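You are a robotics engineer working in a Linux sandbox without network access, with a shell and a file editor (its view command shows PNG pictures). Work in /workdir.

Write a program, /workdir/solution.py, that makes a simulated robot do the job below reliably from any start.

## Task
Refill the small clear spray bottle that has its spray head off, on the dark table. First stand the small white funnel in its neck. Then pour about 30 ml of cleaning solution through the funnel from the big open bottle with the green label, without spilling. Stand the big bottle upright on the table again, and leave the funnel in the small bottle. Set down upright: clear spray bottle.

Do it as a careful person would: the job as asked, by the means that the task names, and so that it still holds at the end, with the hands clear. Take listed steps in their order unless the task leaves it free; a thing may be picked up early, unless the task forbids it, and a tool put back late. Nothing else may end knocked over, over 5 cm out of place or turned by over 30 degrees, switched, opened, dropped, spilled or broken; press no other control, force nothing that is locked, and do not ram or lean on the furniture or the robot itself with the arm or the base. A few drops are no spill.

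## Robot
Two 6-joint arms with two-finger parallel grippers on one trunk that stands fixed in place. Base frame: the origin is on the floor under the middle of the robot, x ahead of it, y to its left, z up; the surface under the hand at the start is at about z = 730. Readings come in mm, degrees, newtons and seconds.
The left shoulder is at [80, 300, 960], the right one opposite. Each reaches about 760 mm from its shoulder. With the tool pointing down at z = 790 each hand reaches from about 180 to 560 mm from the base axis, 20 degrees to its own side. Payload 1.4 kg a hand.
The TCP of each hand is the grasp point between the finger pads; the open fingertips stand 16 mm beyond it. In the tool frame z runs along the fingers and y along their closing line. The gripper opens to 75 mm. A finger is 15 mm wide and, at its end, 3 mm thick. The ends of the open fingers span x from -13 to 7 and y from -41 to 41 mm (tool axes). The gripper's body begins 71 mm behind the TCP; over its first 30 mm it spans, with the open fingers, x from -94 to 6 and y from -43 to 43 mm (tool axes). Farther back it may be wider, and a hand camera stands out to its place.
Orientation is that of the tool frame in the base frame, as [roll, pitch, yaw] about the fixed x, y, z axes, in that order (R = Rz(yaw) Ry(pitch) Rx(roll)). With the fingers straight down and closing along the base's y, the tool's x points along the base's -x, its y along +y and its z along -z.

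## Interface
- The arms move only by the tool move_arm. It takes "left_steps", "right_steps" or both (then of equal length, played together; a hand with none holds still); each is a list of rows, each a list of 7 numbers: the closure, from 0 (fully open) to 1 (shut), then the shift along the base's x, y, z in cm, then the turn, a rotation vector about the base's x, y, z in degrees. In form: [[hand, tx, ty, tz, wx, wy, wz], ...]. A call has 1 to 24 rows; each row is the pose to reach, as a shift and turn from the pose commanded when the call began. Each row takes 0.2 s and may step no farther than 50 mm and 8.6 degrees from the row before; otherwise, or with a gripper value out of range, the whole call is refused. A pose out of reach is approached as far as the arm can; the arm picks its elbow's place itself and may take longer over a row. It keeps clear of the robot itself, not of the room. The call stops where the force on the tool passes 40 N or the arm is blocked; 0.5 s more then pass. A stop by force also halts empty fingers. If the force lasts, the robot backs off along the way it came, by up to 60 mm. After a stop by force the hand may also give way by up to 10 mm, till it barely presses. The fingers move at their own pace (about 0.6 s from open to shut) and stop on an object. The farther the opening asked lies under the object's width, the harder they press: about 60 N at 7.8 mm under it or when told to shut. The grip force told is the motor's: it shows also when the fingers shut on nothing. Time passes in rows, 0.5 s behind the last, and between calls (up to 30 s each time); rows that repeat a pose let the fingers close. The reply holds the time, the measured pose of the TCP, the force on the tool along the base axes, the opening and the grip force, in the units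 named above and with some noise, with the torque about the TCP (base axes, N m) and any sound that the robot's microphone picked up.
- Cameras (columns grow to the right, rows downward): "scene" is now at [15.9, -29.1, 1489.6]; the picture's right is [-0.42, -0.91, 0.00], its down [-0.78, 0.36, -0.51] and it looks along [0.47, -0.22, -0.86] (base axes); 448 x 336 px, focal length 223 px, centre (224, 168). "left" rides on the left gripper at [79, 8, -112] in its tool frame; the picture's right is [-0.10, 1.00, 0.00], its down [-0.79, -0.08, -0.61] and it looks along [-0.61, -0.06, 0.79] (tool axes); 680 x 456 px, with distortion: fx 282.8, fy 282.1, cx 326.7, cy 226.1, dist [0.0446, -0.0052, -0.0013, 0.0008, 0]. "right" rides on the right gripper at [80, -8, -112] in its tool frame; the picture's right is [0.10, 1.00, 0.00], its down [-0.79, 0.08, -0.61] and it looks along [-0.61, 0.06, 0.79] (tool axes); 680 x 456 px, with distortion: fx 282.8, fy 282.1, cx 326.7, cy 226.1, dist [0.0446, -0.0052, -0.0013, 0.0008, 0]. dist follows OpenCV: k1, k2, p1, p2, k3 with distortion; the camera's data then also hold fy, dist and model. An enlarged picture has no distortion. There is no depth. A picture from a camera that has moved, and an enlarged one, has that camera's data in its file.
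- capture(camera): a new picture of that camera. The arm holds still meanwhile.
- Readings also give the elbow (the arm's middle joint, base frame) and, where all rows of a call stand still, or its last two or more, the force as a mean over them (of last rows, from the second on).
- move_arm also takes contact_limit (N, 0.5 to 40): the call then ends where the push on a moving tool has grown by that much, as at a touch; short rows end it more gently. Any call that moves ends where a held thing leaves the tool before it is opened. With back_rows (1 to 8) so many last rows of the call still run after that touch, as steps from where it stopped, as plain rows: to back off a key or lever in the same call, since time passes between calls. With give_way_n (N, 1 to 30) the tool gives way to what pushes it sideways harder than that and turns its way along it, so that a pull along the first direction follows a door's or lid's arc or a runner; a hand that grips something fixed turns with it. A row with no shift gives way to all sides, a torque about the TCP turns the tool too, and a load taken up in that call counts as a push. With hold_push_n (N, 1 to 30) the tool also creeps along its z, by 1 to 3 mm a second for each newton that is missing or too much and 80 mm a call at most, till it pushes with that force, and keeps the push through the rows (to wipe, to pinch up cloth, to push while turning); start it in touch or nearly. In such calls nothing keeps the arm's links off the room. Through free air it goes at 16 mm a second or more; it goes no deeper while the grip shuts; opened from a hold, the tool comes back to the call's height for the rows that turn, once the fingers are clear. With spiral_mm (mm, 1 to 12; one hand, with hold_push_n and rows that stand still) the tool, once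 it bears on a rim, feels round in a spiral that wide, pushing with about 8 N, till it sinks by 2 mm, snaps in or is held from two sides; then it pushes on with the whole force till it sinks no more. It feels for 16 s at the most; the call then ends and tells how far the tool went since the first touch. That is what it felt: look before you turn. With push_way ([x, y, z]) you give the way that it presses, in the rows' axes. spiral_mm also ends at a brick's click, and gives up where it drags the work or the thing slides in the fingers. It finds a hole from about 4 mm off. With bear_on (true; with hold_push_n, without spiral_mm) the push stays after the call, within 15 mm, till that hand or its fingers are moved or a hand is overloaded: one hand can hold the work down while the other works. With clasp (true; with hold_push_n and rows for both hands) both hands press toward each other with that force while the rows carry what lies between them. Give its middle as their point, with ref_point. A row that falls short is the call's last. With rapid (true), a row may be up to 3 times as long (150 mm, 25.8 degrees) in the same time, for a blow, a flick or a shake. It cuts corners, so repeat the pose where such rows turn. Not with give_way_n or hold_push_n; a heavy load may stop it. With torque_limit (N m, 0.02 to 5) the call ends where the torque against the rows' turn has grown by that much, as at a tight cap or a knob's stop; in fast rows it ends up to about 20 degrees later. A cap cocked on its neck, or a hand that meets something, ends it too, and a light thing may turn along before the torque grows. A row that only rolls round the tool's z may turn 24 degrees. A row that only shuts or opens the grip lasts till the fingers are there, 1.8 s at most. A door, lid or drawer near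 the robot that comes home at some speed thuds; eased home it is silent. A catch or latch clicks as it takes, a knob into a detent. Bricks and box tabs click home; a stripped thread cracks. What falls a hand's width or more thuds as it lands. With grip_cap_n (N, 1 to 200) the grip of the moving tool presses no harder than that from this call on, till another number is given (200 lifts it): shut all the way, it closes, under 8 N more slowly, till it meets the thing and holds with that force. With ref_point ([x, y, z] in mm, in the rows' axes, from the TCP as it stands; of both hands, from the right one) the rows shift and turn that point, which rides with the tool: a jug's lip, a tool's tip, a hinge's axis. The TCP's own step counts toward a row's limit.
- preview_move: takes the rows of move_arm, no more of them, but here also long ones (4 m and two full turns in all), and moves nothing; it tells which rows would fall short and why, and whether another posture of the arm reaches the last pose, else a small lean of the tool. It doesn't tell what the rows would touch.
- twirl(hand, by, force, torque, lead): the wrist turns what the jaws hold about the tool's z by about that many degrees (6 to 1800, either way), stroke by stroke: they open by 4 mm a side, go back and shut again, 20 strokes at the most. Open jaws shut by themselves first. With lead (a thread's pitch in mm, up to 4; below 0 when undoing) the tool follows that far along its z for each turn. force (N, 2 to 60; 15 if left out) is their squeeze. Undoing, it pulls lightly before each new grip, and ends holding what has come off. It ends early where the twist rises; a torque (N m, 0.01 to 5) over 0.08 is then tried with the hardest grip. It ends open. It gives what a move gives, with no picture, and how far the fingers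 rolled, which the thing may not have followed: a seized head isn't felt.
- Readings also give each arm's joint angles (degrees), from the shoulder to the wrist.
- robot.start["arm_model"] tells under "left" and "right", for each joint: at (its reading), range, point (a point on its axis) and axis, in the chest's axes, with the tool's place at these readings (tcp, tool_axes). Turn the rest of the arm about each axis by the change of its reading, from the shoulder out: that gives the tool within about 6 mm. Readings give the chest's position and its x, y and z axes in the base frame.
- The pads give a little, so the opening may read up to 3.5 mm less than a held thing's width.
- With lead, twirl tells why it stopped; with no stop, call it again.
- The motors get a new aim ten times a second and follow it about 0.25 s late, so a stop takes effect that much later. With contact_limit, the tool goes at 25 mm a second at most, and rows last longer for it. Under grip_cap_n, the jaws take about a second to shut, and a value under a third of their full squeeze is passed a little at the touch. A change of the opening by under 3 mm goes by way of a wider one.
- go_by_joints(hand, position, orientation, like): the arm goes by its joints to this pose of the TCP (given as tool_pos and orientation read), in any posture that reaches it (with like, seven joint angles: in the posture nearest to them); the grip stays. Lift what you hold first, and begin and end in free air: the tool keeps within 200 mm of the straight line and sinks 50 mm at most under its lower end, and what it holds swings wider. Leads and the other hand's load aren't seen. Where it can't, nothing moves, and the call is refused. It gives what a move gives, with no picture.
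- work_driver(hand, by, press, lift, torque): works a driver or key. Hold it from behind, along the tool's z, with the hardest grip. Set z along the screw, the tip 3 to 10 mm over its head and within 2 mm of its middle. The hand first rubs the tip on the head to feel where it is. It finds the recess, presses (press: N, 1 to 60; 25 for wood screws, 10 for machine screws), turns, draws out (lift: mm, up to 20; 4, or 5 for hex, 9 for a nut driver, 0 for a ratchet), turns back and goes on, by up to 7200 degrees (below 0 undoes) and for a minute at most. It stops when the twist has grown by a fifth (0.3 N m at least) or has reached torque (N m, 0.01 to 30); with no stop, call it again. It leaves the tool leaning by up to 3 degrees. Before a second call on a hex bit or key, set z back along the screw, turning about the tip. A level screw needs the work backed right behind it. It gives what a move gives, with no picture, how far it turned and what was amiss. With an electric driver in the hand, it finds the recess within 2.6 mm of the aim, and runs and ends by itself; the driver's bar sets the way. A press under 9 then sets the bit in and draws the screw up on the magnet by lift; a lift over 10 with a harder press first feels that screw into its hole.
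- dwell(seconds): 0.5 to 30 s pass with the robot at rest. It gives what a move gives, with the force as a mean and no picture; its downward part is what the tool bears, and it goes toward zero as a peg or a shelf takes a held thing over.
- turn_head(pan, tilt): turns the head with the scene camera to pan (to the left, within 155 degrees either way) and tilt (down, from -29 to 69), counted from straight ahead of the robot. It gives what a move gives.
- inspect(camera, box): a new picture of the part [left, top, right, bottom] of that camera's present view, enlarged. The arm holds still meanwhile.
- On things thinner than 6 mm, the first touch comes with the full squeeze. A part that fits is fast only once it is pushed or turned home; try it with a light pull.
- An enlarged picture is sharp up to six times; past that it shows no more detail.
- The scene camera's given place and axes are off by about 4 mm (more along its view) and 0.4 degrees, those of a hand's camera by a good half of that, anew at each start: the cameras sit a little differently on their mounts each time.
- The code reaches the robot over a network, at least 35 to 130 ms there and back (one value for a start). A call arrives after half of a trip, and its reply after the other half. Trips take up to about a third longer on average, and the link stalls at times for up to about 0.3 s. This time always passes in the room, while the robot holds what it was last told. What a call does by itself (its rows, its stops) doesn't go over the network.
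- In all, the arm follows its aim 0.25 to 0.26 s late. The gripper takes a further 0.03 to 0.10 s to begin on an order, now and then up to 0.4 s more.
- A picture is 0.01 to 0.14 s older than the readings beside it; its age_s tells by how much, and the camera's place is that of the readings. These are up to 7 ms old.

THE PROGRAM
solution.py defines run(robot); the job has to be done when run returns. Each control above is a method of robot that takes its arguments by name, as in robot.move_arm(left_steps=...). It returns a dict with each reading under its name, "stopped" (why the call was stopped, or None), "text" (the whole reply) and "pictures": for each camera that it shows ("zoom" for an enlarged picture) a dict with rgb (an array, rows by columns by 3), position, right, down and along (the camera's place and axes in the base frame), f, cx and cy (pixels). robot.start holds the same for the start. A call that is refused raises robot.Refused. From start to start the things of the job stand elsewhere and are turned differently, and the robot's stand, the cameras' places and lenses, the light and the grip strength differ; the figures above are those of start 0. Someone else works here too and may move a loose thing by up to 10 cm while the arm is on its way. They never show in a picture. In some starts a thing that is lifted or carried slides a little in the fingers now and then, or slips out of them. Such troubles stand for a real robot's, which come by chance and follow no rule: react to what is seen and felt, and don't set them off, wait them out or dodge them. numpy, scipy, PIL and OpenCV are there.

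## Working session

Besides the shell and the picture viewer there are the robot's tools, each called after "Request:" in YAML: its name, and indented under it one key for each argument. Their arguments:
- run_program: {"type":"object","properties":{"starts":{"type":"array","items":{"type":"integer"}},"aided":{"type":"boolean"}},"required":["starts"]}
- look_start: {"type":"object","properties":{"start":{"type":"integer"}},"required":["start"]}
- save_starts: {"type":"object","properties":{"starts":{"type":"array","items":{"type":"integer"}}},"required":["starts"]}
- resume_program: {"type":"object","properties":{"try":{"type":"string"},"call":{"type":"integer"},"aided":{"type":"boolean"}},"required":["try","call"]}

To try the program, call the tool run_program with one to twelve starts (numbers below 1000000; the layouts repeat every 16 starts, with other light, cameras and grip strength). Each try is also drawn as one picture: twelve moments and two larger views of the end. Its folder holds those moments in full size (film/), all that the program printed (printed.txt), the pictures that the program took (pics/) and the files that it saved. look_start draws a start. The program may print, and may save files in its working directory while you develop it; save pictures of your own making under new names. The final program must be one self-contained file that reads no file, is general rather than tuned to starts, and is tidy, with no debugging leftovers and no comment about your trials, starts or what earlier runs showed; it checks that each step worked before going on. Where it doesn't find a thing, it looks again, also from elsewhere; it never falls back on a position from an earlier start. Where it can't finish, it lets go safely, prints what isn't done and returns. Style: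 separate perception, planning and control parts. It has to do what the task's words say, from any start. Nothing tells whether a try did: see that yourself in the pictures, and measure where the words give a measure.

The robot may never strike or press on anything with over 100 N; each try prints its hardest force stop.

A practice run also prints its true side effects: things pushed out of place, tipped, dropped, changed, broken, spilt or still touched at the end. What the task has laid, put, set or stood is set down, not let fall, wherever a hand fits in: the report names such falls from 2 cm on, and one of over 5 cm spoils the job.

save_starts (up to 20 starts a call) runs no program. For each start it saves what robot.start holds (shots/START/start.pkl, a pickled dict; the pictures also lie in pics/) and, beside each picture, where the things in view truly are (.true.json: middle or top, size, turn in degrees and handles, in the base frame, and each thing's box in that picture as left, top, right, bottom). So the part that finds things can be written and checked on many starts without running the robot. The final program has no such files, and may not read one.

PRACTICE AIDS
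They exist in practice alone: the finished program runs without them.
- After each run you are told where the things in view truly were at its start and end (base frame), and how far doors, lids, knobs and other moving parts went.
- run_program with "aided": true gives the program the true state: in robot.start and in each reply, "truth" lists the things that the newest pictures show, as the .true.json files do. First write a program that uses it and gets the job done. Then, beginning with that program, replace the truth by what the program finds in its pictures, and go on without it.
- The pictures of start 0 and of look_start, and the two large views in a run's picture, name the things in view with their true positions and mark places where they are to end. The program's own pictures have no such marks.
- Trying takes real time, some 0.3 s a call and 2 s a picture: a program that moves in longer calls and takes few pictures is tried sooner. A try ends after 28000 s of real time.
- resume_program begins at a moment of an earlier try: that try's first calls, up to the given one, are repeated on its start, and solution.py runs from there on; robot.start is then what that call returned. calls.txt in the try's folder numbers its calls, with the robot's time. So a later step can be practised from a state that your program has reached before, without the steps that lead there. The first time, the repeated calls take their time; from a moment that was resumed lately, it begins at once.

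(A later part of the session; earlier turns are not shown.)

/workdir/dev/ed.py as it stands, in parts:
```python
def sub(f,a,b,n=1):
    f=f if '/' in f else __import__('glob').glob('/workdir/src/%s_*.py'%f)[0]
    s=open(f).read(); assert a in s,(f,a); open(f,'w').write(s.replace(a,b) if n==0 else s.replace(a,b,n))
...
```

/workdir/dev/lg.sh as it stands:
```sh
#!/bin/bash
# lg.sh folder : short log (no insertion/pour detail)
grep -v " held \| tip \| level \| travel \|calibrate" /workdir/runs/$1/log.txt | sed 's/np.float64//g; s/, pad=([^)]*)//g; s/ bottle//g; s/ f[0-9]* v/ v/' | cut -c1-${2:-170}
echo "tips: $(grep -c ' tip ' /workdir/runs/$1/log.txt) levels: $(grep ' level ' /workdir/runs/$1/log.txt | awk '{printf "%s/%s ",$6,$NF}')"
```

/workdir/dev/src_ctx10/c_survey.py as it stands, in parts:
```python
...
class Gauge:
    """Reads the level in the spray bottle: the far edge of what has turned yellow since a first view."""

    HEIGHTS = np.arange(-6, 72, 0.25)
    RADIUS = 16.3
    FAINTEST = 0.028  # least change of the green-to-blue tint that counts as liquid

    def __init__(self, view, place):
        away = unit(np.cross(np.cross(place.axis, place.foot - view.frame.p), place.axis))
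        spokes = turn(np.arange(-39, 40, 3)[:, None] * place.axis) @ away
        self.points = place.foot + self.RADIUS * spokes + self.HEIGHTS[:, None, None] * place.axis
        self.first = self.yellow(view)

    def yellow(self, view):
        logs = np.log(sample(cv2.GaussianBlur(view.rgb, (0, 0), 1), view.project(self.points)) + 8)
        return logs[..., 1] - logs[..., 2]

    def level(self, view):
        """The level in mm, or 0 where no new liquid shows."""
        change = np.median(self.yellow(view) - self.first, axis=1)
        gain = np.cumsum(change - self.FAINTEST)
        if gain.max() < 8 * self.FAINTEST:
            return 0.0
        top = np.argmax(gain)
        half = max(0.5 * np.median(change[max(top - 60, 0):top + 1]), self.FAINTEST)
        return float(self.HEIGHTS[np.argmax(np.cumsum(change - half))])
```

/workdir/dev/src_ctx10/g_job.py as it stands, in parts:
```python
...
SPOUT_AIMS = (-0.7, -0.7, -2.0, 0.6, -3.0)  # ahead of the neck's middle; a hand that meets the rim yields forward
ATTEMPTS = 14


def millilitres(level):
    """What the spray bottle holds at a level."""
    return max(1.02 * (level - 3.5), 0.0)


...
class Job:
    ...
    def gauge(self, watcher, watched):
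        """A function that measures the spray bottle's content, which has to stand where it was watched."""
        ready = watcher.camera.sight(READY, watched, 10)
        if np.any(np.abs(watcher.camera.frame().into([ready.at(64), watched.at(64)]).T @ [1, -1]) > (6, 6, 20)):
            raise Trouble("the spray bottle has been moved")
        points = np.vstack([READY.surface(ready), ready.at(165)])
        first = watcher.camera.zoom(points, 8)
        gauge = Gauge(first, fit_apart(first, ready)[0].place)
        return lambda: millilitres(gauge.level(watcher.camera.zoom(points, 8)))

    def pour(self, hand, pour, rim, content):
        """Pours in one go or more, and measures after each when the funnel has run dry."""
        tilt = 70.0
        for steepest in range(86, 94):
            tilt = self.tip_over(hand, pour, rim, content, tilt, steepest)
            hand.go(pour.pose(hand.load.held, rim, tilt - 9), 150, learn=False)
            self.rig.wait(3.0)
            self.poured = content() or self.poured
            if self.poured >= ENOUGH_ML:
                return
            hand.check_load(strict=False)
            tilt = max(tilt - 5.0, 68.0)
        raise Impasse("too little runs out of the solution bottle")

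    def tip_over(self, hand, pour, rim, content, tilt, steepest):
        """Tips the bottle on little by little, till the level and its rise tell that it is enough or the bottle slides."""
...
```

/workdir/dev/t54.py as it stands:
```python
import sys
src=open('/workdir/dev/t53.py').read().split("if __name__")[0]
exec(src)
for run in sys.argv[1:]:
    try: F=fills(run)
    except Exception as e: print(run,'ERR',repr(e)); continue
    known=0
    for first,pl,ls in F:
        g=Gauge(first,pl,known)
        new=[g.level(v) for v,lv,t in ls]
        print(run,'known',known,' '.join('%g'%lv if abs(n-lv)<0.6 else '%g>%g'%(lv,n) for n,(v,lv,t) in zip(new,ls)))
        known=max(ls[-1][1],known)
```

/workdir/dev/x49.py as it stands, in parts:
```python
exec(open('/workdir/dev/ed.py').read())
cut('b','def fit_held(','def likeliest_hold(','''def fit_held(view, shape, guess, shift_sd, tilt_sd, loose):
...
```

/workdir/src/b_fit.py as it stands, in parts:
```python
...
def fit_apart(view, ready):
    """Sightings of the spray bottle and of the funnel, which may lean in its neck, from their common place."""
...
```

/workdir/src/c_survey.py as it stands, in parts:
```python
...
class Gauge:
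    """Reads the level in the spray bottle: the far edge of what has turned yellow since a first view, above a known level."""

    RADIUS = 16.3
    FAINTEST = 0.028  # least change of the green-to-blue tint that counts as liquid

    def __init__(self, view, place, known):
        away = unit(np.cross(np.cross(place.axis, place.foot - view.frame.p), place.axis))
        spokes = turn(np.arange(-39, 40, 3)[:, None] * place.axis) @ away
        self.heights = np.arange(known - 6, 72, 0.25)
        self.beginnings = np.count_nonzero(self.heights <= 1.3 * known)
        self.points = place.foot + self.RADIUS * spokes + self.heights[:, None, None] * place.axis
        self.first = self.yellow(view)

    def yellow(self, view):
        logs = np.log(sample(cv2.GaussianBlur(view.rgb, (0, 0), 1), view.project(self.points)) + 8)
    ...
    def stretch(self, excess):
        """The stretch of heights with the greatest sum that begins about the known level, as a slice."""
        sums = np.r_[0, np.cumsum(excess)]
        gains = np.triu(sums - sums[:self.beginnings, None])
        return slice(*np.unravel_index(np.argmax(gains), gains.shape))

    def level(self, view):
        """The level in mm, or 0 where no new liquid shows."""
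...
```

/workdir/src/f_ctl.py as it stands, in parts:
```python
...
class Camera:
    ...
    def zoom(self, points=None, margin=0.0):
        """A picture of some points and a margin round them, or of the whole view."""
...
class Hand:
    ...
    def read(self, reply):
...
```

```bash
cd /workdir && dev/lg.sh 037_start117 170 | tail -60
```

```text
  6.2 #13 v2 survey [('capped', [507.0, -271.0]), ('spray', [465.0, -334.0]), ('capped', [450.0, -279.0]), ('funnel', [402.0, -173.0]), ('solution', [684.0, -350.0])]
  6.2 #13 v2 plan ['right', '25 Grip(yaw=(15), pitch=80, height=57.0)', '21 -105']
 33.1 #17 v4 sight right funnel [ 404.2 -172.7  728.8] [ 0.6 -0.3] s1.00 m0.97 F[404, -175, 760] t0
 35.7 #19 v5 sight right funnel [ 404.6 -174.7  728.8] [ 0.6 -0.3] s1.00 m0.94 F[404, -175, 760] t0
 37.5 #21 v6 sight right funnel [ 404.6 -174.5  729. ] [ 0.6 -0.3] s1.00 m0.93 F[404, -175, 760] t0
 39.4 #23 v7 sight right funnel [ 404.3 -174.6  729.5] [ 0.6 -0.2] s1.00 m0.89 F[404, -175, 760] t0
 87.4 #71 v24 survey [('capped', [450.0, -279.0]), ('capped', [507.0, -271.0]), ('spray with the funnel', [465.0, -335.0]), ('solution', [684.0, -350.0])]
 87.4 #71 v24 plan ['right', '19 Grip(yaw=(-45), pitch=25, height=78)', '23 Pour(yaw=(15), skew=28)', '19 (Pose(p=array([ 229.7, -109. ,  985.8]), R=array([[-0.5,  0.7,  
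123.5 #73 v25 sight left spray with the funnel [ 472.3 -338.7  736.7] [-0.2  0.9] s1.00 m0.81 (rigid 0.29 cone 0.81 body 0.76) S[468, -337, 777] t0
129.4 #75 v26 sight right solution [ 687.9 -351.6  730.7] [ 0.6 -0.9] s1.00 m0.64 B[686, -351, 808] t0
133.8 #77 v27 sight right solution [ 689.3 -354.4  730.8] [-1.1  0.6] s0.64 m0.52 B[686, -351, 808] t0
136.2 #79 v28 sight right solution [ 688.4 -349.8  731.1] [-0.8 -0.2] s0.78 m0.63 B[686, -351, 808] t0
138.6 #81 v29 sight right solution [ 687.7 -352.6  732.1] [-0.2 -0.6] s0.86 m0.71 B[686, -351, 808] t0
140.8 #83 v30 sight right solution [ 688.2 -353.   731.9] [-0.9  0.1] s0.68 m0.89 B[686, -351, 808] t0
146.8 #87 v31    go err [ -2.8   0.4 -13.5] [0.1 1.3 0.1]
174.7 #104 v39 rim [ 470.2 -336.2  858.3] [0.  0.3] F[468, -337, 828] t2 centre-rim [-84.9 -23.6  29.5]
174.7 #105 v40 sight left spray with the funnel [ 473.6 -338.6  737. ] [-0.2  0.9] s1.00 m0.86 (rigid 0.86 cone 0.71 body 0.77) S[468, -337, 777] t0
241.1 #190 v93 move origin 23 (array([0., 0., 0.]), 0)
280.3 #214 v97 survey [('capped', [450.0, -279.0]), ('capped', [507.0, -271.0]), ('solution', [685.0, -351.0]), ('spray with the funnel', [464.0, -334.0])]
poured 34.17
304.6 #216 v98 sight right spray with the funnel [ 468.5 -341.7  728.7] [0.2 0.4] s0.48 m0.77 (rigid 0.71 cone 0.77 body 0.75) S[468, -337, 777] t0
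307.8 #218 v99 sight right spray with the funnel [ 468.8 -342.3  728.6] [0.1 0.8] s0.42 m0.76 (rigid 0.70 cone 0.66 body 0.76) S[468, -337, 777] t0
310.0 #220 v100 sight right spray with the funnel [ 469.  -341.1  730.1] [-0.3  0.9] s0.34 m0.87 (rigid 0.82 cone 0.82 body 0.87) S[468, -337, 777] t0
312.1 #222 v101 sight right spray with the funnel [ 469.  -341.5  730.3] [-0.3  1.2] s0.31 m0.90 (rigid 0.84 cone 0.90 body 0.77) S[468, -337, 777] t0
funnel 49.0
   [228 move_arm] None ['heard: thud']
Traceback (most recent call last):
  File "solution.py", line 2070, in run
    try: _run(_Proxy(robot))
         ~~~~^^^^^^^^^^^^^^^
  File "solution.py", line 1971, in run
    pick,hand=best([Grip(y,p,50,(-3,0,0)) for p in (40,46,52) for y in YAWS],((70,40),(50,0),(0,0),(0,120)))
              ~~~~^^^^^^^^^^^^^^^^^^^^^^^^^^^^^^^^^^^^^^^^^^^^^^^^^^^^^^^^^^^^^^^^^^^^^^^^^^^^^^^^^^^^^^^^^^
  File "solution.py", line 1965, in best
    return max(out,key=lambda b:b[0].score)
ValueError: max() iterable argument is empty

tips: 14 levels: 0.0/t72 0.0/t72 0.0/t63 0.0/t69 0.0/t70 0.0/t71 0.0/t72 0.0/t73 0.0/t74 0.0/t75 0.0/t76 0.0/t77 0.0/t78 0.0/t72 0.0/t76 0.0/t77 0.0/t78 0.0/t79 8.75/t80 11.75/t81 15.5/t81 21.5/t82 27.25/t82 33.0/t83 37.0/t74 
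```

```bash
cd /workdir && cat > /tmp/e2.py <<'EOF'
exec(open('/workdir/dev/ed.py').read())
sub('g','''        tilt = 70.0
        for steepest in range(86, 94):
            tilt = self.tip_over(hand, pour, rim, content, tilt, steepest)
''','''        tilt, steepest = 70.0, 86.0
        for _ in range(12):
            tilt = self.tip_over(hand, pour, rim, content, tilt, steepest)
''')
sub('g','''            tilt = max(tilt - 5.0, 68.0)
''','''            tilt, steepest = max(tilt - 5.0, 68.0), np.clip(tilt + 1.0, steepest, 93.0)
''')
sub('g','''ATTEMPTS = 14


def millilitres(level):
    """What the spray bottle holds at a level."""
    return max(1.02 * (level - 3.5), 0.0)
''','''ATTEMPTS = 14
''')
sub('g','''        gauge = Gauge(first, fit_apart(first, ready)[0].place)
        return lambda: millilitres(gauge.level(watcher.camera.zoom(points, 8)))
''','''        gauge = Gauge(first, fit_apart(first, ready)[0].place, self.poured)
        return lambda: gauge.content(watcher.camera.zoom(points, 8))
''')
sub('c','''    """Reads the level in the spray bottle: the far edge of what has turned yellow since a first view, above a known level."""

    RADIUS = 16.3
    FAINTEST = 0.028  # least change of the green-to-blue tint that counts as liquid

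    def __init__(self, view, place, known):
''','''    """Reads the level in the spray bottle: the far edge of what has turned yellow since a first view."""

    RADIUS, FLOOR, ML_PER_MM = 16.3, 3.5, 1.02  # of the bottle's inside
    FAINTEST = 0.028  # least change of the green-to-blue tint that counts as liquid

    def __init__(self, view, place, known_ml):
        known = self.FLOOR + known_ml / self.ML_PER_MM if known_ml else 0.0
''')
sub('c','''that begins about the known level, as a slice."""''','''that begins about the first view's level, as a slice."""''')
open('/workdir/src/c_survey.py','a').write('''
    def content(self, view):
        """What the bottle holds in ml, or 0 where no new liquid shows."""
        return max(self.ML_PER_MM * (self.level(view) - self.FLOOR), 0.0)
''')
EOF
python3 /tmp/e2.py; tail -45 src/c_survey.py; grep -n millilitres src/*.py dev/*.py | head; sed -i 's/known=max(ls\[-1\]\[1\],known)/known=max(1.02*(ls[-1][1]-3.5),known)/' dev/t54.py; python3 dev/t54.py 38:134; dev/build.sh
```

```text
def read_scene(view, table, shapes, doubt=1.0):
    """What a large view shows on the table; doubt is by how many degrees the camera's pose may be off."""
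    spots = np.stack(np.meshgrid(np.arange(130, 950, 40.0), np.arange(-900, 901, 40.0)), -1).reshape(-1, 2)
    things = things_on_table(view, spots[depth_inside(table, spots) > -60], (*shapes, CAPPED), doubt)
    return Scene(table, things, litter(view, table))


class Gauge:
    """Reads the level in the spray bottle: the far edge of what has turned yellow since a first view."""

    RADIUS, FLOOR, ML_PER_MM = 16.3, 3.5, 1.02  # of the bottle's inside
    FAINTEST = 0.028  # least change of the green-to-blue tint that counts as liquid

    def __init__(self, view, place, known_ml):
        known = self.FLOOR + known_ml / self.ML_PER_MM if known_ml else 0.0
        away = unit(np.cross(np.cross(place.axis, place.foot - view.frame.p), place.axis))
        spokes = turn(np.arange(-39, 40, 3)[:, None] * place.axis) @ away
        self.heights = np.arange(known - 6, 72, 0.25)
        self.beginnings = np.count_nonzero(self.heights <= 1.3 * known)
        self.points = place.foot + self.RADIUS * spokes + self.heights[:, None, None] * place.axis
        self.first = self.yellow(view)

    def yellow(self, view):
        logs = np.log(sample(cv2.GaussianBlur(view.rgb, (0, 0), 1), view.project(self.points)) + 8)
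        return logs[..., 1] - logs[..., 2]

    def stretch(self, excess):
        """The stretch of heights with the greatest sum that begins about the first view's level, as a slice."""
        sums = np.r_[0, np.cumsum(excess)]
        gains = np.triu(sums - sums[:self.beginnings, None])
        return slice(*np.unravel_index(np.argmax(gains), gains.shape))

    def level(self, view):
        """The level in mm, or 0 where no new liquid shows."""
        change = np.median(self.yellow(view) - self.first, axis=1)
        liquid = change[self.stretch(change - self.FAINTEST)]
        if np.sum(liquid - self.FAINTEST) < 8 * self.FAINTEST:
            return 0.0
        half = max(0.5 * np.median(liquid[-60:]), self.FAINTEST)
        return float(self.heights[self.stretch(change - half).stop - 1])

    def content(self, view):
        """What the bottle holds in ml, or 0 where no new liquid shows."""
        return max(self.ML_PER_MM * (self.level(view) - self.FLOOR), 0.0)
38:134 known 0 0 0 0 0 0 5.25 12.25 12.5 12.75 12.75 12.75 12 12.75 14 16.75 21.25 28.25 28.25 28.25 28.25 28.25 28.25 28.25 28 28 28 28 28 28 28 28 28 28 28 28 28.75 28.5 28.5 28.5 28.5 28.5 28.5 28.5 28.5 28.5
38:134 known 25.5 0 0 0 0 0 0 0 0 0 0 0 0 0 0 0>33.25 0>37 -6>41 -6>48.5 -6>54.5 59 66
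2101 solution.py
```

Request:
run_program:
  starts: [136,137,138,139,140,141,142,143]
  aided: true

```text
start 136: the program ran to its end; ended at 236 s after 175 calls; force stops 0; side effects: none; picture: runs/039_start136/film.png
truly, at the start (base frame, mm): small white funnel middle [262.0, 12.0, 760.0], turned 65.0 degrees; white-topped spray bottle middle [416.0, -78.0, 777.0], turned 13.0 degrees; solution bottle middle [683.0, -223.0, 808.0], turned 38.0 degrees; dark table top [600.0, 292.0, 730.0], turned 180.0 degrees; pink spray button middle [533.0, -146.0, 837.0], slid to -0.0 (shut 0.0, open 5.0); white spray button middle [427.0, -220.0, 741.0], slid to -0.0 (shut 0.0, open 5.0); white spray head middle [458.0, -214.0, 740.0], turned 102.0 degrees; pink spray head middle [533.0, -146.0, 805.0], turned -140.0 degrees; pink-topped spray bottle middle [533.0, -146.0, 776.0], turned -140.0 degrees; purple spray button middle [589.0, -137.0, 837.0], slid to -0.0 (shut 0.0, open 5.0); dip tube of the white head middle [507.0, -200.0, 736.0], turned to 0.2 degrees (shut -32.0, open 32.0); purple spray head middle [589.0, -137.0, 805.0], turned -30.0 degrees; dip tube of the pink head middle [536.0, -144.0, 756.0], turned to -0.1 degrees (shut -32.0, open 32.0); purple-topped spray bottle middle [589.0, -137.0, 776.0], turned -30.0 degrees; dip tube of the purple head middle [585.0, -139.0, 756.0], turned to -0.1 degrees (shut -32.0, open 32.0); blue spray button middle [470.0, 650.0, 837.0], slid to -0.0 (shut 0.0, open 5.0)
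truly, at the end (base frame, mm): small white funnel middle [416.0, -78.0, 828.0], turned 19.0 degrees; white-topped spray bottle middle [416.0, -78.0, 777.0], turned 13.0 degrees; solution bottle middle [683.0, -222.0, 808.0], turned 39.0 degrees; dark table top [600.0, 292.0, 730.0], turned 180.0 degrees; white spray button middle [427.0, -220.0, 741.0], slid to -0.0 (shut 0.0, open 5.0); white spray head middle [458.0, -214.0, 740.0], turned 102.0 degrees; pink spray button middle [533.0, -146.0, 837.0], slid to -0.0 (shut 0.0, open 5.0); pink spray head middle [533.0, -146.0, 805.0], turned -140.0 degrees
truly, parts that move: pink spray button slides from 0 (shut) to 5 (open) mm: -0 at the start, -0 to -0 on the way, -0 at the end; white spray button slides from 0 (shut) to 5 (open) mm: -0 at the start, -0 to -0 on the way, -0 at the end; purple spray button slides from 0 (shut) to 5 (open) mm: -0 at the start, -0 to -0 on the way, -0 at the end; dip tube of the white head turns from -32 (shut) to 32 (open) degrees: 0.2 at the start, 0.2 to 0.2 on the way, 0.2 at the end; dip tube of the pink head turns from -32 (shut) to 32 (open) degrees: -0.1 at the start, -0.1 to -0.1 on the way, -0.1 at the end; dip tube of the purple head turns from -32 (shut) to 32 (open) degrees: -0.1 at the start, -0.1 to -0.1 on the way, -0.1 at the end; blue spray button slides from 0 (shut) to 5 (open) mm: -0 at the start, -0 to -0 on the way, -0 at the end; flip lid of the solution bottle turns from 0 (shut) to 150 (open) degrees: -0 at the start, -0 to -0 on the way, -0 at the end
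Done: the funnel stands in the spray bottle, which holds about 31 ml.
real 900 cpu 74

start 137: the program ran to its end; ended at 286 s after 215 calls; force stops 0; side effects: none; picture: runs/039_start137/film.png
truly, at the start (base frame, mm): small white funnel middle [203.0, -4.0, 760.0], turned 0.0 degrees; white-topped spray bottle middle [481.0, -194.0, 777.0], turned 99.0 degrees; solution bottle middle [693.0, -333.0, 808.0], turned 118.0 degrees; dark table top [600.0, 192.0, 730.0], turned 180.0 degrees; pink spray button middle [449.0, -281.0, 837.0], slid to -0.0 (shut 0.0, open 5.0); pink spray head middle [449.0, -281.0, 805.0], turned -140.0 degrees; white spray button middle [316.0, -287.0, 740.0], slid to -0.0 (shut 0.0, open 5.0); purple spray button middle [506.0, -273.0, 837.0], slid to -0.0 (shut 0.0, open 5.0); white spray head middle [344.0, -273.0, 740.0], turned 116.0 degrees; purple spray head middle [506.0, -273.0, 805.0], turned -30.0 degrees; pink-topped spray bottle middle [449.0, -281.0, 776.0], turned -140.0 degrees; dip tube of the white head middle [390.0, -251.0, 736.0], turned to 0.1 degrees (shut -32.0, open 32.0); dip tube of the pink head middle [452.0, -279.0, 756.0], turned to -0.1 degrees (shut -32.0, open 32.0); purple-topped spray bottle middle [506.0, -273.0, 776.0], turned -30.0 degrees; dip tube of the purple head middle [502.0, -275.0, 756.0], turned to -0.1 degrees (shut -32.0, open 32.0); blue spray button middle [470.0, 550.0, 837.0], slid to -0.0 (shut 0.0, open 5.0)
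truly, at the end (base frame, mm): small white funnel middle [481.0, -194.0, 828.0], turned -60.0 degrees; white-topped spray bottle middle [481.0, -194.0, 777.0], turned 99.0 degrees; solution bottle middle [692.0, -332.0, 808.0], turned 114.0 degrees; dark table top [600.0, 192.0, 730.0], turned 180.0 degrees; pink spray button middle [449.0, -281.0, 837.0], slid to -0.0 (shut 0.0, open 5.0); pink spray head middle [449.0, -281.0, 805.0], turned -140.0 degrees; white spray button middle [316.0, -287.0, 740.0], slid to -0.0 (shut 0.0, open 5.0); white spray head middle [344.0, -273.0, 740.0], turned 116.0 degrees; purple spray button middle [506.0, -273.0, 837.0], slid to -0.0 (shut 0.0, open 5.0); purple spray head middle [506.0, -273.0, 805.0], turned -30.0 degrees; dip tube of the white head middle [390.0, -251.0, 736.0], turned to 0.1 degrees (shut -32.0, open 32.0); pink-topped spray bottle middle [449.0, -281.0, 776.0], turned -140.0 degrees; dip tube of the pink head middle [452.0, -279.0, 756.0], turned to -0.1 degrees (shut -32.0, open 32.0); purple-topped spray bottle middle [506.0, -273.0, 776.0], turned -30.0 degrees; dip tube of the purple head middle [502.0, -275.0, 756.0], turned to -0.1 degrees (shut -32.0, open 32.0); blue spray button middle [470.0, 550.0, 837.0], slid to -0.0 (shut 0.0, open 5.0)
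truly, parts that move: pink spray button slides from 0 (shut) to 5 (open) mm: -0 at the start, -0 to -0 on the way, -0 at the end; white spray button slides from 0 (shut) to 5 (open) mm: -0 at the start, -0 to -0 on the way, -0 at the end; purple spray button slides from 0 (shut) to 5 (open) mm: -0 at the start, -0 to -0 on the way, -0 at the end; dip tube of the white head turns from -32 (shut) to 32 (open) degrees: 0.1 at the start, 0.1 to 0.1 on the way, 0.1 at the end; dip tube of the pink head turns from -32 (shut) to 32 (open) degrees: -0.1 at the start, -0.1 to -0.1 on the way, -0.1 at the end; dip tube of the purple head turns from -32 (shut) to 32 (open) degrees: -0.1 at the start, -0.1 to -0.1 on the way, -0.1 at the end; blue spray button slides from 0 (shut) to 5 (open) mm: -0 at the start, -0 to -0 on the way, -0 at the end; flip lid of the solution bottle turns from 0 (shut) to 150 (open) degrees: -0 at the start, -0 to -0 on the way, -0 at the end
Done: the funnel stands in the spray bottle, which holds about 32 ml.
real 1001 cpu 100

start 138: the program ran to its end; ended at 341 s after 226 calls; force stops 0; side effects: none; picture: runs/039_start138/film.png
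truly, at the start (base frame, mm): small white funnel middle [529.0, -3.0, 760.0], turned -111.0 degrees; white-topped spray bottle middle [537.0, -253.0, 777.0], turned -132.0 degrees; solution bottle middle [701.0, -279.0, 808.0], turned -96.0 degrees; dark table top [600.0, 292.0, 730.0], turned 180.0 degrees; white spray button middle [504.0, -234.0, 740.0], slid to -0.0 (shut 0.0, open 5.0); white spray head middle [533.0, -222.0, 740.0], turned -68.0 degrees; pink spray button middle [617.0, -181.0, 837.0], slid to -0.0 (shut 0.0, open 5.0); pink spray head middle [617.0, -181.0, 805.0], turned -140.0 degrees; blue spray button middle [470.0, 650.0, 837.0], slid to -0.0 (shut 0.0, open 5.0); dip tube of the white head middle [581.0, -206.0, 737.0], turned to 0.3 degrees (shut -32.0, open 32.0); blue spray head middle [470.0, 650.0, 805.0], turned 0.0 degrees; pink-topped spray bottle middle [617.0, -181.0, 776.0], turned -140.0 degrees
truly, at the end (base frame, mm): small white funnel middle [537.0, -253.0, 828.0], turned -139.0 degrees; white-topped spray bottle middle [537.0, -253.0, 777.0], turned -132.0 degrees; solution bottle middle [706.0, -278.0, 808.0], turned -97.0 degrees; dark table top [600.0, 292.0, 730.0], turned 180.0 degrees
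truly, parts that move: white spray button slides from 0 (shut) to 5 (open) mm: -0 at the start, -0 to -0 on the way, -0 at the end; pink spray button slides from 0 (shut) to 5 (open) mm: -0 at the start, -0 to -0 on the way, -0 at the end; blue spray button slides from 0 (shut) to 5 (open) mm: -0 at the start, -0 to -0 on the way, -0 at the end; dip tube of the white head turns from -32 (shut) to 32 (open) degrees: 0.3 at the start, 0.3 to 0.3 on the way, 0.3 at the end; purple spray button slides from 0 (shut) to 5 (open) mm: -0 at the start, -0 to -0 on the way, -0 at the end; dip tube of the pink head turns from -32 (shut) to 32 (open) degrees: -0.1 at the start, -0.1 to -0.1 on the way, -0.1 at the end; dip tube of the purple head turns from -32 (shut) to 32 (open) degrees: -0.1 at the start, -0.1 to -0.1 on the way, -0.1 at the end; flip lid of the solution bottle turns from 0 (shut) to 150 (open) degrees: -0 at the start, -0 to -0 on the way, -0 at the end
Trouble: the spray bottle with the funnel isn't where it was.
Done: the funnel stands in the spray bottle, which holds about 31 ml.
real 1085 cpu 102

start 139: the program ran to its end; ended at 223 s after 168 calls; force stops 0; side effects: none; picture: runs/039_start139/film.png
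truly, at the start (base frame, mm): small white funnel middle [588.0, 36.0, 760.0], turned -113.0 degrees; white-topped spray bottle middle [564.0, -82.0, 777.0], turned -1.0 degrees; solution bottle middle [753.0, -231.0, 808.0], turned 94.0 degrees; dark table top [600.0, 242.0, 730.0], turned 180.0 degrees; blue spray button middle [470.0, 600.0, 837.0], slid to -0.0 (shut 0.0, open 5.0); blue spray head middle [470.0, 600.0, 805.0], turned 0.0 degrees; blue-topped spray bottle middle [470.0, 600.0, 776.0], turned 0.0 degrees; pink spray button middle [625.0, -231.0, 837.0], slid to -0.0 (shut 0.0, open 5.0); white spray button middle [522.0, -310.0, 740.0], slid to -0.0 (shut 0.0, open 5.0); pink spray head middle [625.0, -231.0, 805.0], turned -140.0 degrees
truly, at the end (base frame, mm): small white funnel middle [564.0, -82.0, 828.0], turned -114.0 degrees; white-topped spray bottle middle [564.0, -82.0, 777.0], turned -1.0 degrees; solution bottle middle [753.0, -295.0, 808.0], turned 105.0 degrees; dark table top [600.0, 242.0, 730.0], turned 180.0 degrees
truly, parts that move: blue spray button slides from 0 (shut) to 5 (open) mm: -0 at the start, -0 to -0 on the way, -0 at the end; pink spray button slides from 0 (shut) to 5 (open) mm: -0 at the start, -0 to -0 on the way, -0 at the end; white spray button slides from 0 (shut) to 5 (open) mm: -0 at the start, -0 to -0 on the way, -0 at the end; flip lid of the solution bottle turns from 0 (shut) to 150 (open) degrees: -0 at the start, -0 to -0 on the way, -0 at the end; purple spray button slides from 0 (shut) to 5 (open) mm: -0 at the start, -0 to -0 on the way, -0 at the end; dip tube of the pink head turns from -32 (shut) to 32 (open) degrees: -0.1 at the start, -0.1 to -0.1 on the way, -0.1 at the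 end; dip tube of the purple head turns from -32 (shut) to 32 (open) degrees: -0.1 at the start, -0.1 to -0.1 on the way, -0.1 at the end; dip tube of the white head turns from -32 (shut) to 32 (open) degrees: -0.1 at the start, -0.1 to -0.1 on the way, -0.1 at the end
Done: the funnel stands in the spray bottle, which holds about 31 ml.
real 890 cpu 68

start 140: the program ran to its end; ended at 207 s after 169 calls; force stops 0; side effects: none; picture: runs/039_start140/film.png
truly, at the start (base frame, mm): small white funnel middle [358.0, 188.0, 760.0], turned 158.0 degrees; white-topped spray bottle middle [483.0, 66.0, 777.0], turned -79.0 degrees; solution bottle middle [528.0, 299.0, 808.0], turned -23.0 degrees; dark table top [253.0, 595.0, 730.0], turned -135.0 degrees; pink spray button middle [473.0, 146.0, 837.0], slid to -0.0 (shut 0.0, open 5.0); purple spray button middle [508.0, 192.0, 837.0], slid to -0.0 (shut 0.0, open 5.0); pink spray head middle [473.0, 146.0, 805.0], turned -95.0 degrees; purple spray head middle [508.0, 192.0, 805.0], turned 15.0 degrees; white spray button middle [383.0, 48.0, 740.0], slid to -0.0 (shut 0.0, open 5.0); pink-topped spray bottle middle [473.0, 146.0, 776.0], turned -95.0 degrees; dip tube of the white head middle [410.0, 126.0, 736.0], turned to 0.1 degrees (shut -32.0, open 32.0); purple-topped spray bottle middle [508.0, 192.0, 776.0], turned 15.0 degrees; dip tube of the pink head middle [474.0, 150.0, 756.0], turned to -0.1 degrees (shut -32.0, open 32.0); white spray head middle [393.0, 78.0, 740.0], turned 161.0 degrees; dip tube of the purple head middle [506.0, 189.0, 756.0], turned to -0.1 degrees (shut -32.0, open 32.0)
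truly, at the end (base frame, mm): small white funnel middle [483.0, 66.0, 828.0], turned 172.0 degrees; white-topped spray bottle middle [483.0, 66.0, 777.0], turned -79.0 degrees; solution bottle middle [533.0, 298.0, 808.0], turned -22.0 degrees; dark table top [253.0, 595.0, 730.0], turned -135.0 degrees; pink spray button middle [473.0, 146.0, 837.0], slid to -0.0 (shut 0.0, open 5.0); purple spray button middle [508.0, 192.0, 837.0], slid to -0.0 (shut 0.0, open 5.0); pink spray head middle [473.0, 146.0, 805.0], turned -95.0 degrees; purple spray head middle [508.0, 192.0, 805.0], turned 15.0 degrees; pink-topped spray bottle middle [473.0, 146.0, 776.0], turned -95.0 degrees; dip tube of the white head middle [410.0, 126.0, 736.0], turned to 0.1 degrees (shut -32.0, open 32.0); purple-topped spray bottle middle [508.0, 192.0, 776.0], turned 15.0 degrees; dip tube of the pink head middle [474.0, 150.0, 756.0], turned to -0.1 degrees (shut -32.0, open 32.0)
truly, parts that move: pink spray button slides from 0 (shut) to 5 (open) mm: -0 at the start, -0 to -0 on the way, -0 at the end; purple spray button slides from 0 (shut) to 5 (open) mm: -0 at the start, -0 to -0 on the way, -0 at the end; white spray button slides from 0 (shut) to 5 (open) mm: -0 at the start, -0 to -0 on the way, -0 at the end; dip tube of the white head turns from -32 (shut) to 32 (open) degrees: 0.1 at the start, 0.1 to 0.1 on the way, 0.1 at the end; dip tube of the pink head turns from -32 (shut) to 32 (open) degrees: -0.1 at the start, -0.1 to -0.1 on the way, -0.1 at the end; dip tube of the purple head turns from -32 (shut) to 32 (open) degrees: -0.1 at the start, -0.1 to -0.1 on the way, -0.1 at the end; flip lid of the solution bottle turns from 0 (shut) to 150 (open) degrees: -0 at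 the start, -0 to -0 on the way, -0 at the end
Done: the funnel stands in the spray bottle, which holds about 28 ml.
real 861 cpu 66

start 141: the program ran to its end; ended at 227 s after 171 calls; force stops 0; side effects: none; picture: runs/039_start141/film.png
truly, at the start (base frame, mm): small white funnel middle [364.0, -25.0, 760.0], turned 17.0 degrees; white-topped spray bottle middle [496.0, -96.0, 777.0], turned -83.0 degrees; solution bottle middle [704.0, -269.0, 808.0], turned 170.0 degrees; dark table top [650.0, 292.0, 730.0], turned 180.0 degrees; pink spray button middle [462.0, -181.0, 837.0], slid to -0.0 (shut 0.0, open 5.0); pink spray head middle [462.0, -181.0, 805.0], turned -140.0 degrees; white spray button middle [360.0, -258.0, 740.0], slid to -0.0 (shut 0.0, open 5.0); white spray head middle [391.0, -250.0, 740.0], turned 104.0 degrees; purple spray button middle [519.0, -173.0, 837.0], slid to -0.0 (shut 0.0, open 5.0); pink-topped spray bottle middle [462.0, -181.0, 776.0], turned -140.0 degrees; purple spray head middle [519.0, -173.0, 805.0], turned -30.0 degrees; dip tube of the white head middle [440.0, -234.0, 741.0], turned to -0.1 degrees (shut -32.0, open 32.0); dip tube of the pink head middle [465.0, -179.0, 756.0], turned to -0.1 degrees (shut -32.0, open 32.0); purple-topped spray bottle middle [519.0, -173.0, 776.0], turned -30.0 degrees; dip tube of the purple head middle [515.0, -175.0, 756.0], turned to -0.1 degrees (shut -32.0, open 32.0)
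truly, at the end (base frame, mm): small white funnel middle [496.0, -96.0, 828.0], turned 5.0 degrees; white-topped spray bottle middle [496.0, -96.0, 777.0], turned -83.0 degrees; solution bottle middle [706.0, -266.0, 808.0], turned 170.0 degrees; dark table top [650.0, 292.0, 730.0], turned 180.0 degrees; pink spray button middle [462.0, -181.0, 837.0], slid to -0.0 (shut 0.0, open 5.0); pink spray head middle [462.0, -181.0, 805.0], turned -140.0 degrees; white spray button middle [360.0, -258.0, 740.0], slid to -0.0 (shut 0.0, open 5.0); white spray head middle [391.0, -250.0, 740.0], turned 104.0 degrees; purple spray button middle [519.0, -173.0, 837.0], slid to -0.0 (shut 0.0, open 5.0); dip tube of the white head middle [440.0, -234.0, 741.0], turned to -0.1 degrees (shut -32.0, open 32.0); pink-topped spray bottle middle [462.0, -181.0, 776.0], turned -140.0 degrees; purple spray head middle [519.0, -173.0, 805.0], turned -30.0 degrees; dip tube of the pink head middle [465.0, -179.0, 756.0], turned to -0.1 degrees (shut -32.0, open 32.0)
truly, parts that move: pink spray button slides from 0 (shut) to 5 (open) mm: -0 at the start, -0 to -0 on the way, -0 at the end; white spray button slides from 0 (shut) to 5 (open) mm: -0 at the start, -0 to -0 on the way, -0 at the end; purple spray button slides from 0 (shut) to 5 (open) mm: -0 at the start, -0 to -0 on the way, -0 at the end; dip tube of the white head turns from -32 (shut) to 32 (open) degrees: -0.1 at the start, -0.1 to -0.1 on the way, -0.1 at the end; dip tube of the pink head turns from -32 (shut) to 32 (open) degrees: -0.1 at the start, -0.1 to -0.1 on the way, -0.1 at the end; dip tube of the purple head turns from -32 (shut) to 32 (open) degrees: -0.1 at the start, -0.1 to -0.1 on the way, -0.1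 at the end; flip lid of the solution bottle turns from 0 (shut) to 150 (open) degrees: -0 at the start, -0 to -0 on the way, -0 at the end
Done: the funnel stands in the spray bottle, which holds about 30 ml.
real 929 cpu 72

start 142: the program ran to its end; ended at 228 s after 176 calls; force stops 0; side effects: none; picture: runs/039_start142/film.png
truly, at the start (base frame, mm): small white funnel middle [480.0, -115.0, 760.0], turned 177.0 degrees; white-topped spray bottle middle [515.0, -209.0, 777.0], turned -49.0 degrees; solution bottle middle [737.0, -209.0, 808.0], turned -90.0 degrees; dark table top [600.0, 242.0, 730.0], turned 180.0 degrees; white spray button middle [421.0, -333.0, 741.0], slid to -0.0 (shut 0.0, open 5.0); white spray head middle [453.0, -327.0, 740.0], turned 99.0 degrees; pink spray head middle [534.0, -318.0, 805.0], turned -140.0 degrees; blue spray button middle [470.0, 600.0, 837.0], slid to -0.0 (shut 0.0, open 5.0); dip tube of the white head middle [502.0, -314.0, 738.0], turned to -0.0 degrees (shut -32.0, open 32.0); pink-topped spray bottle middle [534.0, -318.0, 776.0], turned -140.0 degrees; purple spray button middle [589.0, -309.0, 837.0], slid to -0.0 (shut 0.0, open 5.0); blue spray head middle [470.0, 600.0, 805.0], turned 0.0 degrees; purple spray head middle [589.0, -309.0, 805.0], turned -30.0 degrees; dip tube of the pink head middle [537.0, -316.0, 756.0], turned to -0.0 degrees (shut -32.0, open 32.0); blue-topped spray bottle middle [470.0, 600.0, 776.0], turned 0.0 degrees; purple-topped spray bottle middle [589.0, -309.0, 776.0], turned -30.0 degrees
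truly, at the end (base frame, mm): small white funnel middle [515.0, -209.0, 828.0], turned -176.0 degrees; white-topped spray bottle middle [515.0, -209.0, 777.0], turned -49.0 degrees; solution bottle middle [721.0, -214.0, 808.0], turned -81.0 degrees; dark table top [600.0, 242.0, 730.0], turned 180.0 degrees; pink spray button middle [534.0, -318.0, 837.0], slid to -0.0 (shut 0.0, open 5.0); white spray button middle [421.0, -333.0, 741.0], slid to -0.0 (shut 0.0, open 5.0); pink spray head middle [534.0, -318.0, 805.0], turned -140.0 degrees; white spray head middle [453.0, -327.0, 740.0], turned 99.0 degrees; purple spray button middle [589.0, -309.0, 837.0], slid to -0.0 (shut 0.0, open 5.0)
truly, parts that move: white spray button slides from 0 (shut) to 5 (open) mm: -0 at the start, -0 to -0 on the way, -0 at the end; blue spray button slides from 0 (shut) to 5 (open) mm: -0 at the start, -0 to -0 on the way, -0 at the end; dip tube of the white head turns from -32 (shut) to 32 (open) degrees: -0 at the start, -0 to -0 on the way, -0 at the end; purple spray button slides from 0 (shut) to 5 (open) mm: -0 at the start, -0 to -0 on the way, -0 at the end; dip tube of the pink head turns from -32 (shut) to 32 (open) degrees: -0 at the start, -0 to -0 on the way, -0 at the end; dip tube of the purple head turns from -32 (shut) to 32 (open) degrees: -0.1 at the start, -0.1 to -0.1 on the way, -0.1 at the end; pink spray button slides from 0 (shut) to 5 (open) mm: -0 at the start, -0 to -0 on the way, -0 at the end; flip lid of the solution bottle turns from 0 (shut) to 150 (open) degrees: -0 at the start, -0 to -0 on the way, -0 at the end
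Done: the funnel stands in the spray bottle, which holds about 29 ml.
real 897 cpu 73

start 143: the program ran to its end; ended at 343 s after 227 calls; force stops 0; side effects: none; picture: runs/039_start143/film.png
truly, at the start (base frame, mm): small white funnel middle [373.0, -209.0, 760.0], turned 146.0 degrees; white-topped spray bottle middle [409.0, -364.0, 777.0], turned 30.0 degrees; solution bottle middle [740.0, -258.0, 808.0], turned 37.0 degrees; dark table top [650.0, 192.0, 730.0], turned -180.0 degrees; white spray button middle [375.0, -341.0, 740.0], slid to -0.0 (shut 0.0, open 5.0); white spray head middle [352.0, -362.0, 740.0], turned 132.0 degrees; dip tube of the white head middle [313.0, -395.0, 737.0], turned to 0.3 degrees (shut -32.0, open 32.0); pink spray head middle [583.0, -333.0, 805.0], turned -140.0 degrees; pink-topped spray bottle middle [583.0, -333.0, 776.0], turned -140.0 degrees; dip tube of the pink head middle [586.0, -331.0, 756.0], turned to -0.1 degrees (shut -32.0, open 32.0); purple-topped spray bottle middle [639.0, -324.0, 776.0], turned -30.0 degrees; dip tube of the purple head middle [635.0, -325.0, 756.0], turned to -0.1 degrees (shut -32.0, open 32.0); blue spray button middle [520.0, 550.0, 837.0], slid to -0.0 (shut 0.0, open 5.0); blue spray head middle [520.0, 550.0, 805.0], turned 0.0 degrees; blue-topped spray bottle middle [520.0, 550.0, 776.0], turned 0.0 degrees; green spray button middle [630.0, 570.0, 839.0], slid to -0.0 (shut 0.0, open 5.0)
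truly, at the end (base frame, mm): small white funnel middle [409.0, -364.0, 828.0], turned -61.0 degrees; white-topped spray bottle middle [409.0, -364.0, 777.0], turned 30.0 degrees; solution bottle middle [694.0, -259.0, 808.0], turned 42.0 degrees; dark table top [650.0, 192.0, 730.0], turned -180.0 degrees; dip tube of the white head middle [313.0, -395.0, 737.0], turned to 0.3 degrees (shut -32.0, open 32.0); white spray head middle [352.0, -362.0, 740.0], turned 132.0 degrees; white spray button middle [375.0, -341.0, 740.0], slid to -0.0 (shut 0.0, open 5.0); pink spray button middle [583.0, -333.0, 837.0], slid to -0.0 (shut 0.0, open 5.0); pink spray head middle [583.0, -333.0, 805.0], turned -140.0 degrees
truly, parts that move: white spray button slides from 0 (shut) to 5 (open) mm: -0 at the start, -0 to -0 on the way, -0 at the end; dip tube of the white head turns from -32 (shut) to 32 (open) degrees: 0.3 at the start, 0.3 to 0.3 on the way, 0.3 at the end; dip tube of the pink head turns from -32 (shut) to 32 (open) degrees: -0.1 at the start, -0.1 to -0.1 on the way, -0.1 at the end; dip tube of the purple head turns from -32 (shut) to 32 (open) degrees: -0.1 at the start, -0.1 to -0.1 on the way, -0.1 at the end; blue spray button slides from 0 (shut) to 5 (open) mm: -0 at the start, -0 to -0 on the way, -0 at the end; green spray button slides from 0 (shut) to 5 (open) mm: -0 at the start, -0 to -0 on the way, -0 at the end; pink spray button slides from 0 (shut) to 5 (open) mm: -0 at the start, -0 to -0 on the way, -0 at the end; flip lid of the solution bottle turns from 0 (shut) to 150 (open) degrees: -0 at the start, -0 to -0 on the way, -0 at the end
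Trouble: the funnel isn't where it was.
Done: the funnel stands in the spray bottle, which holds about 27 ml.
real 1073 cpu 138
```

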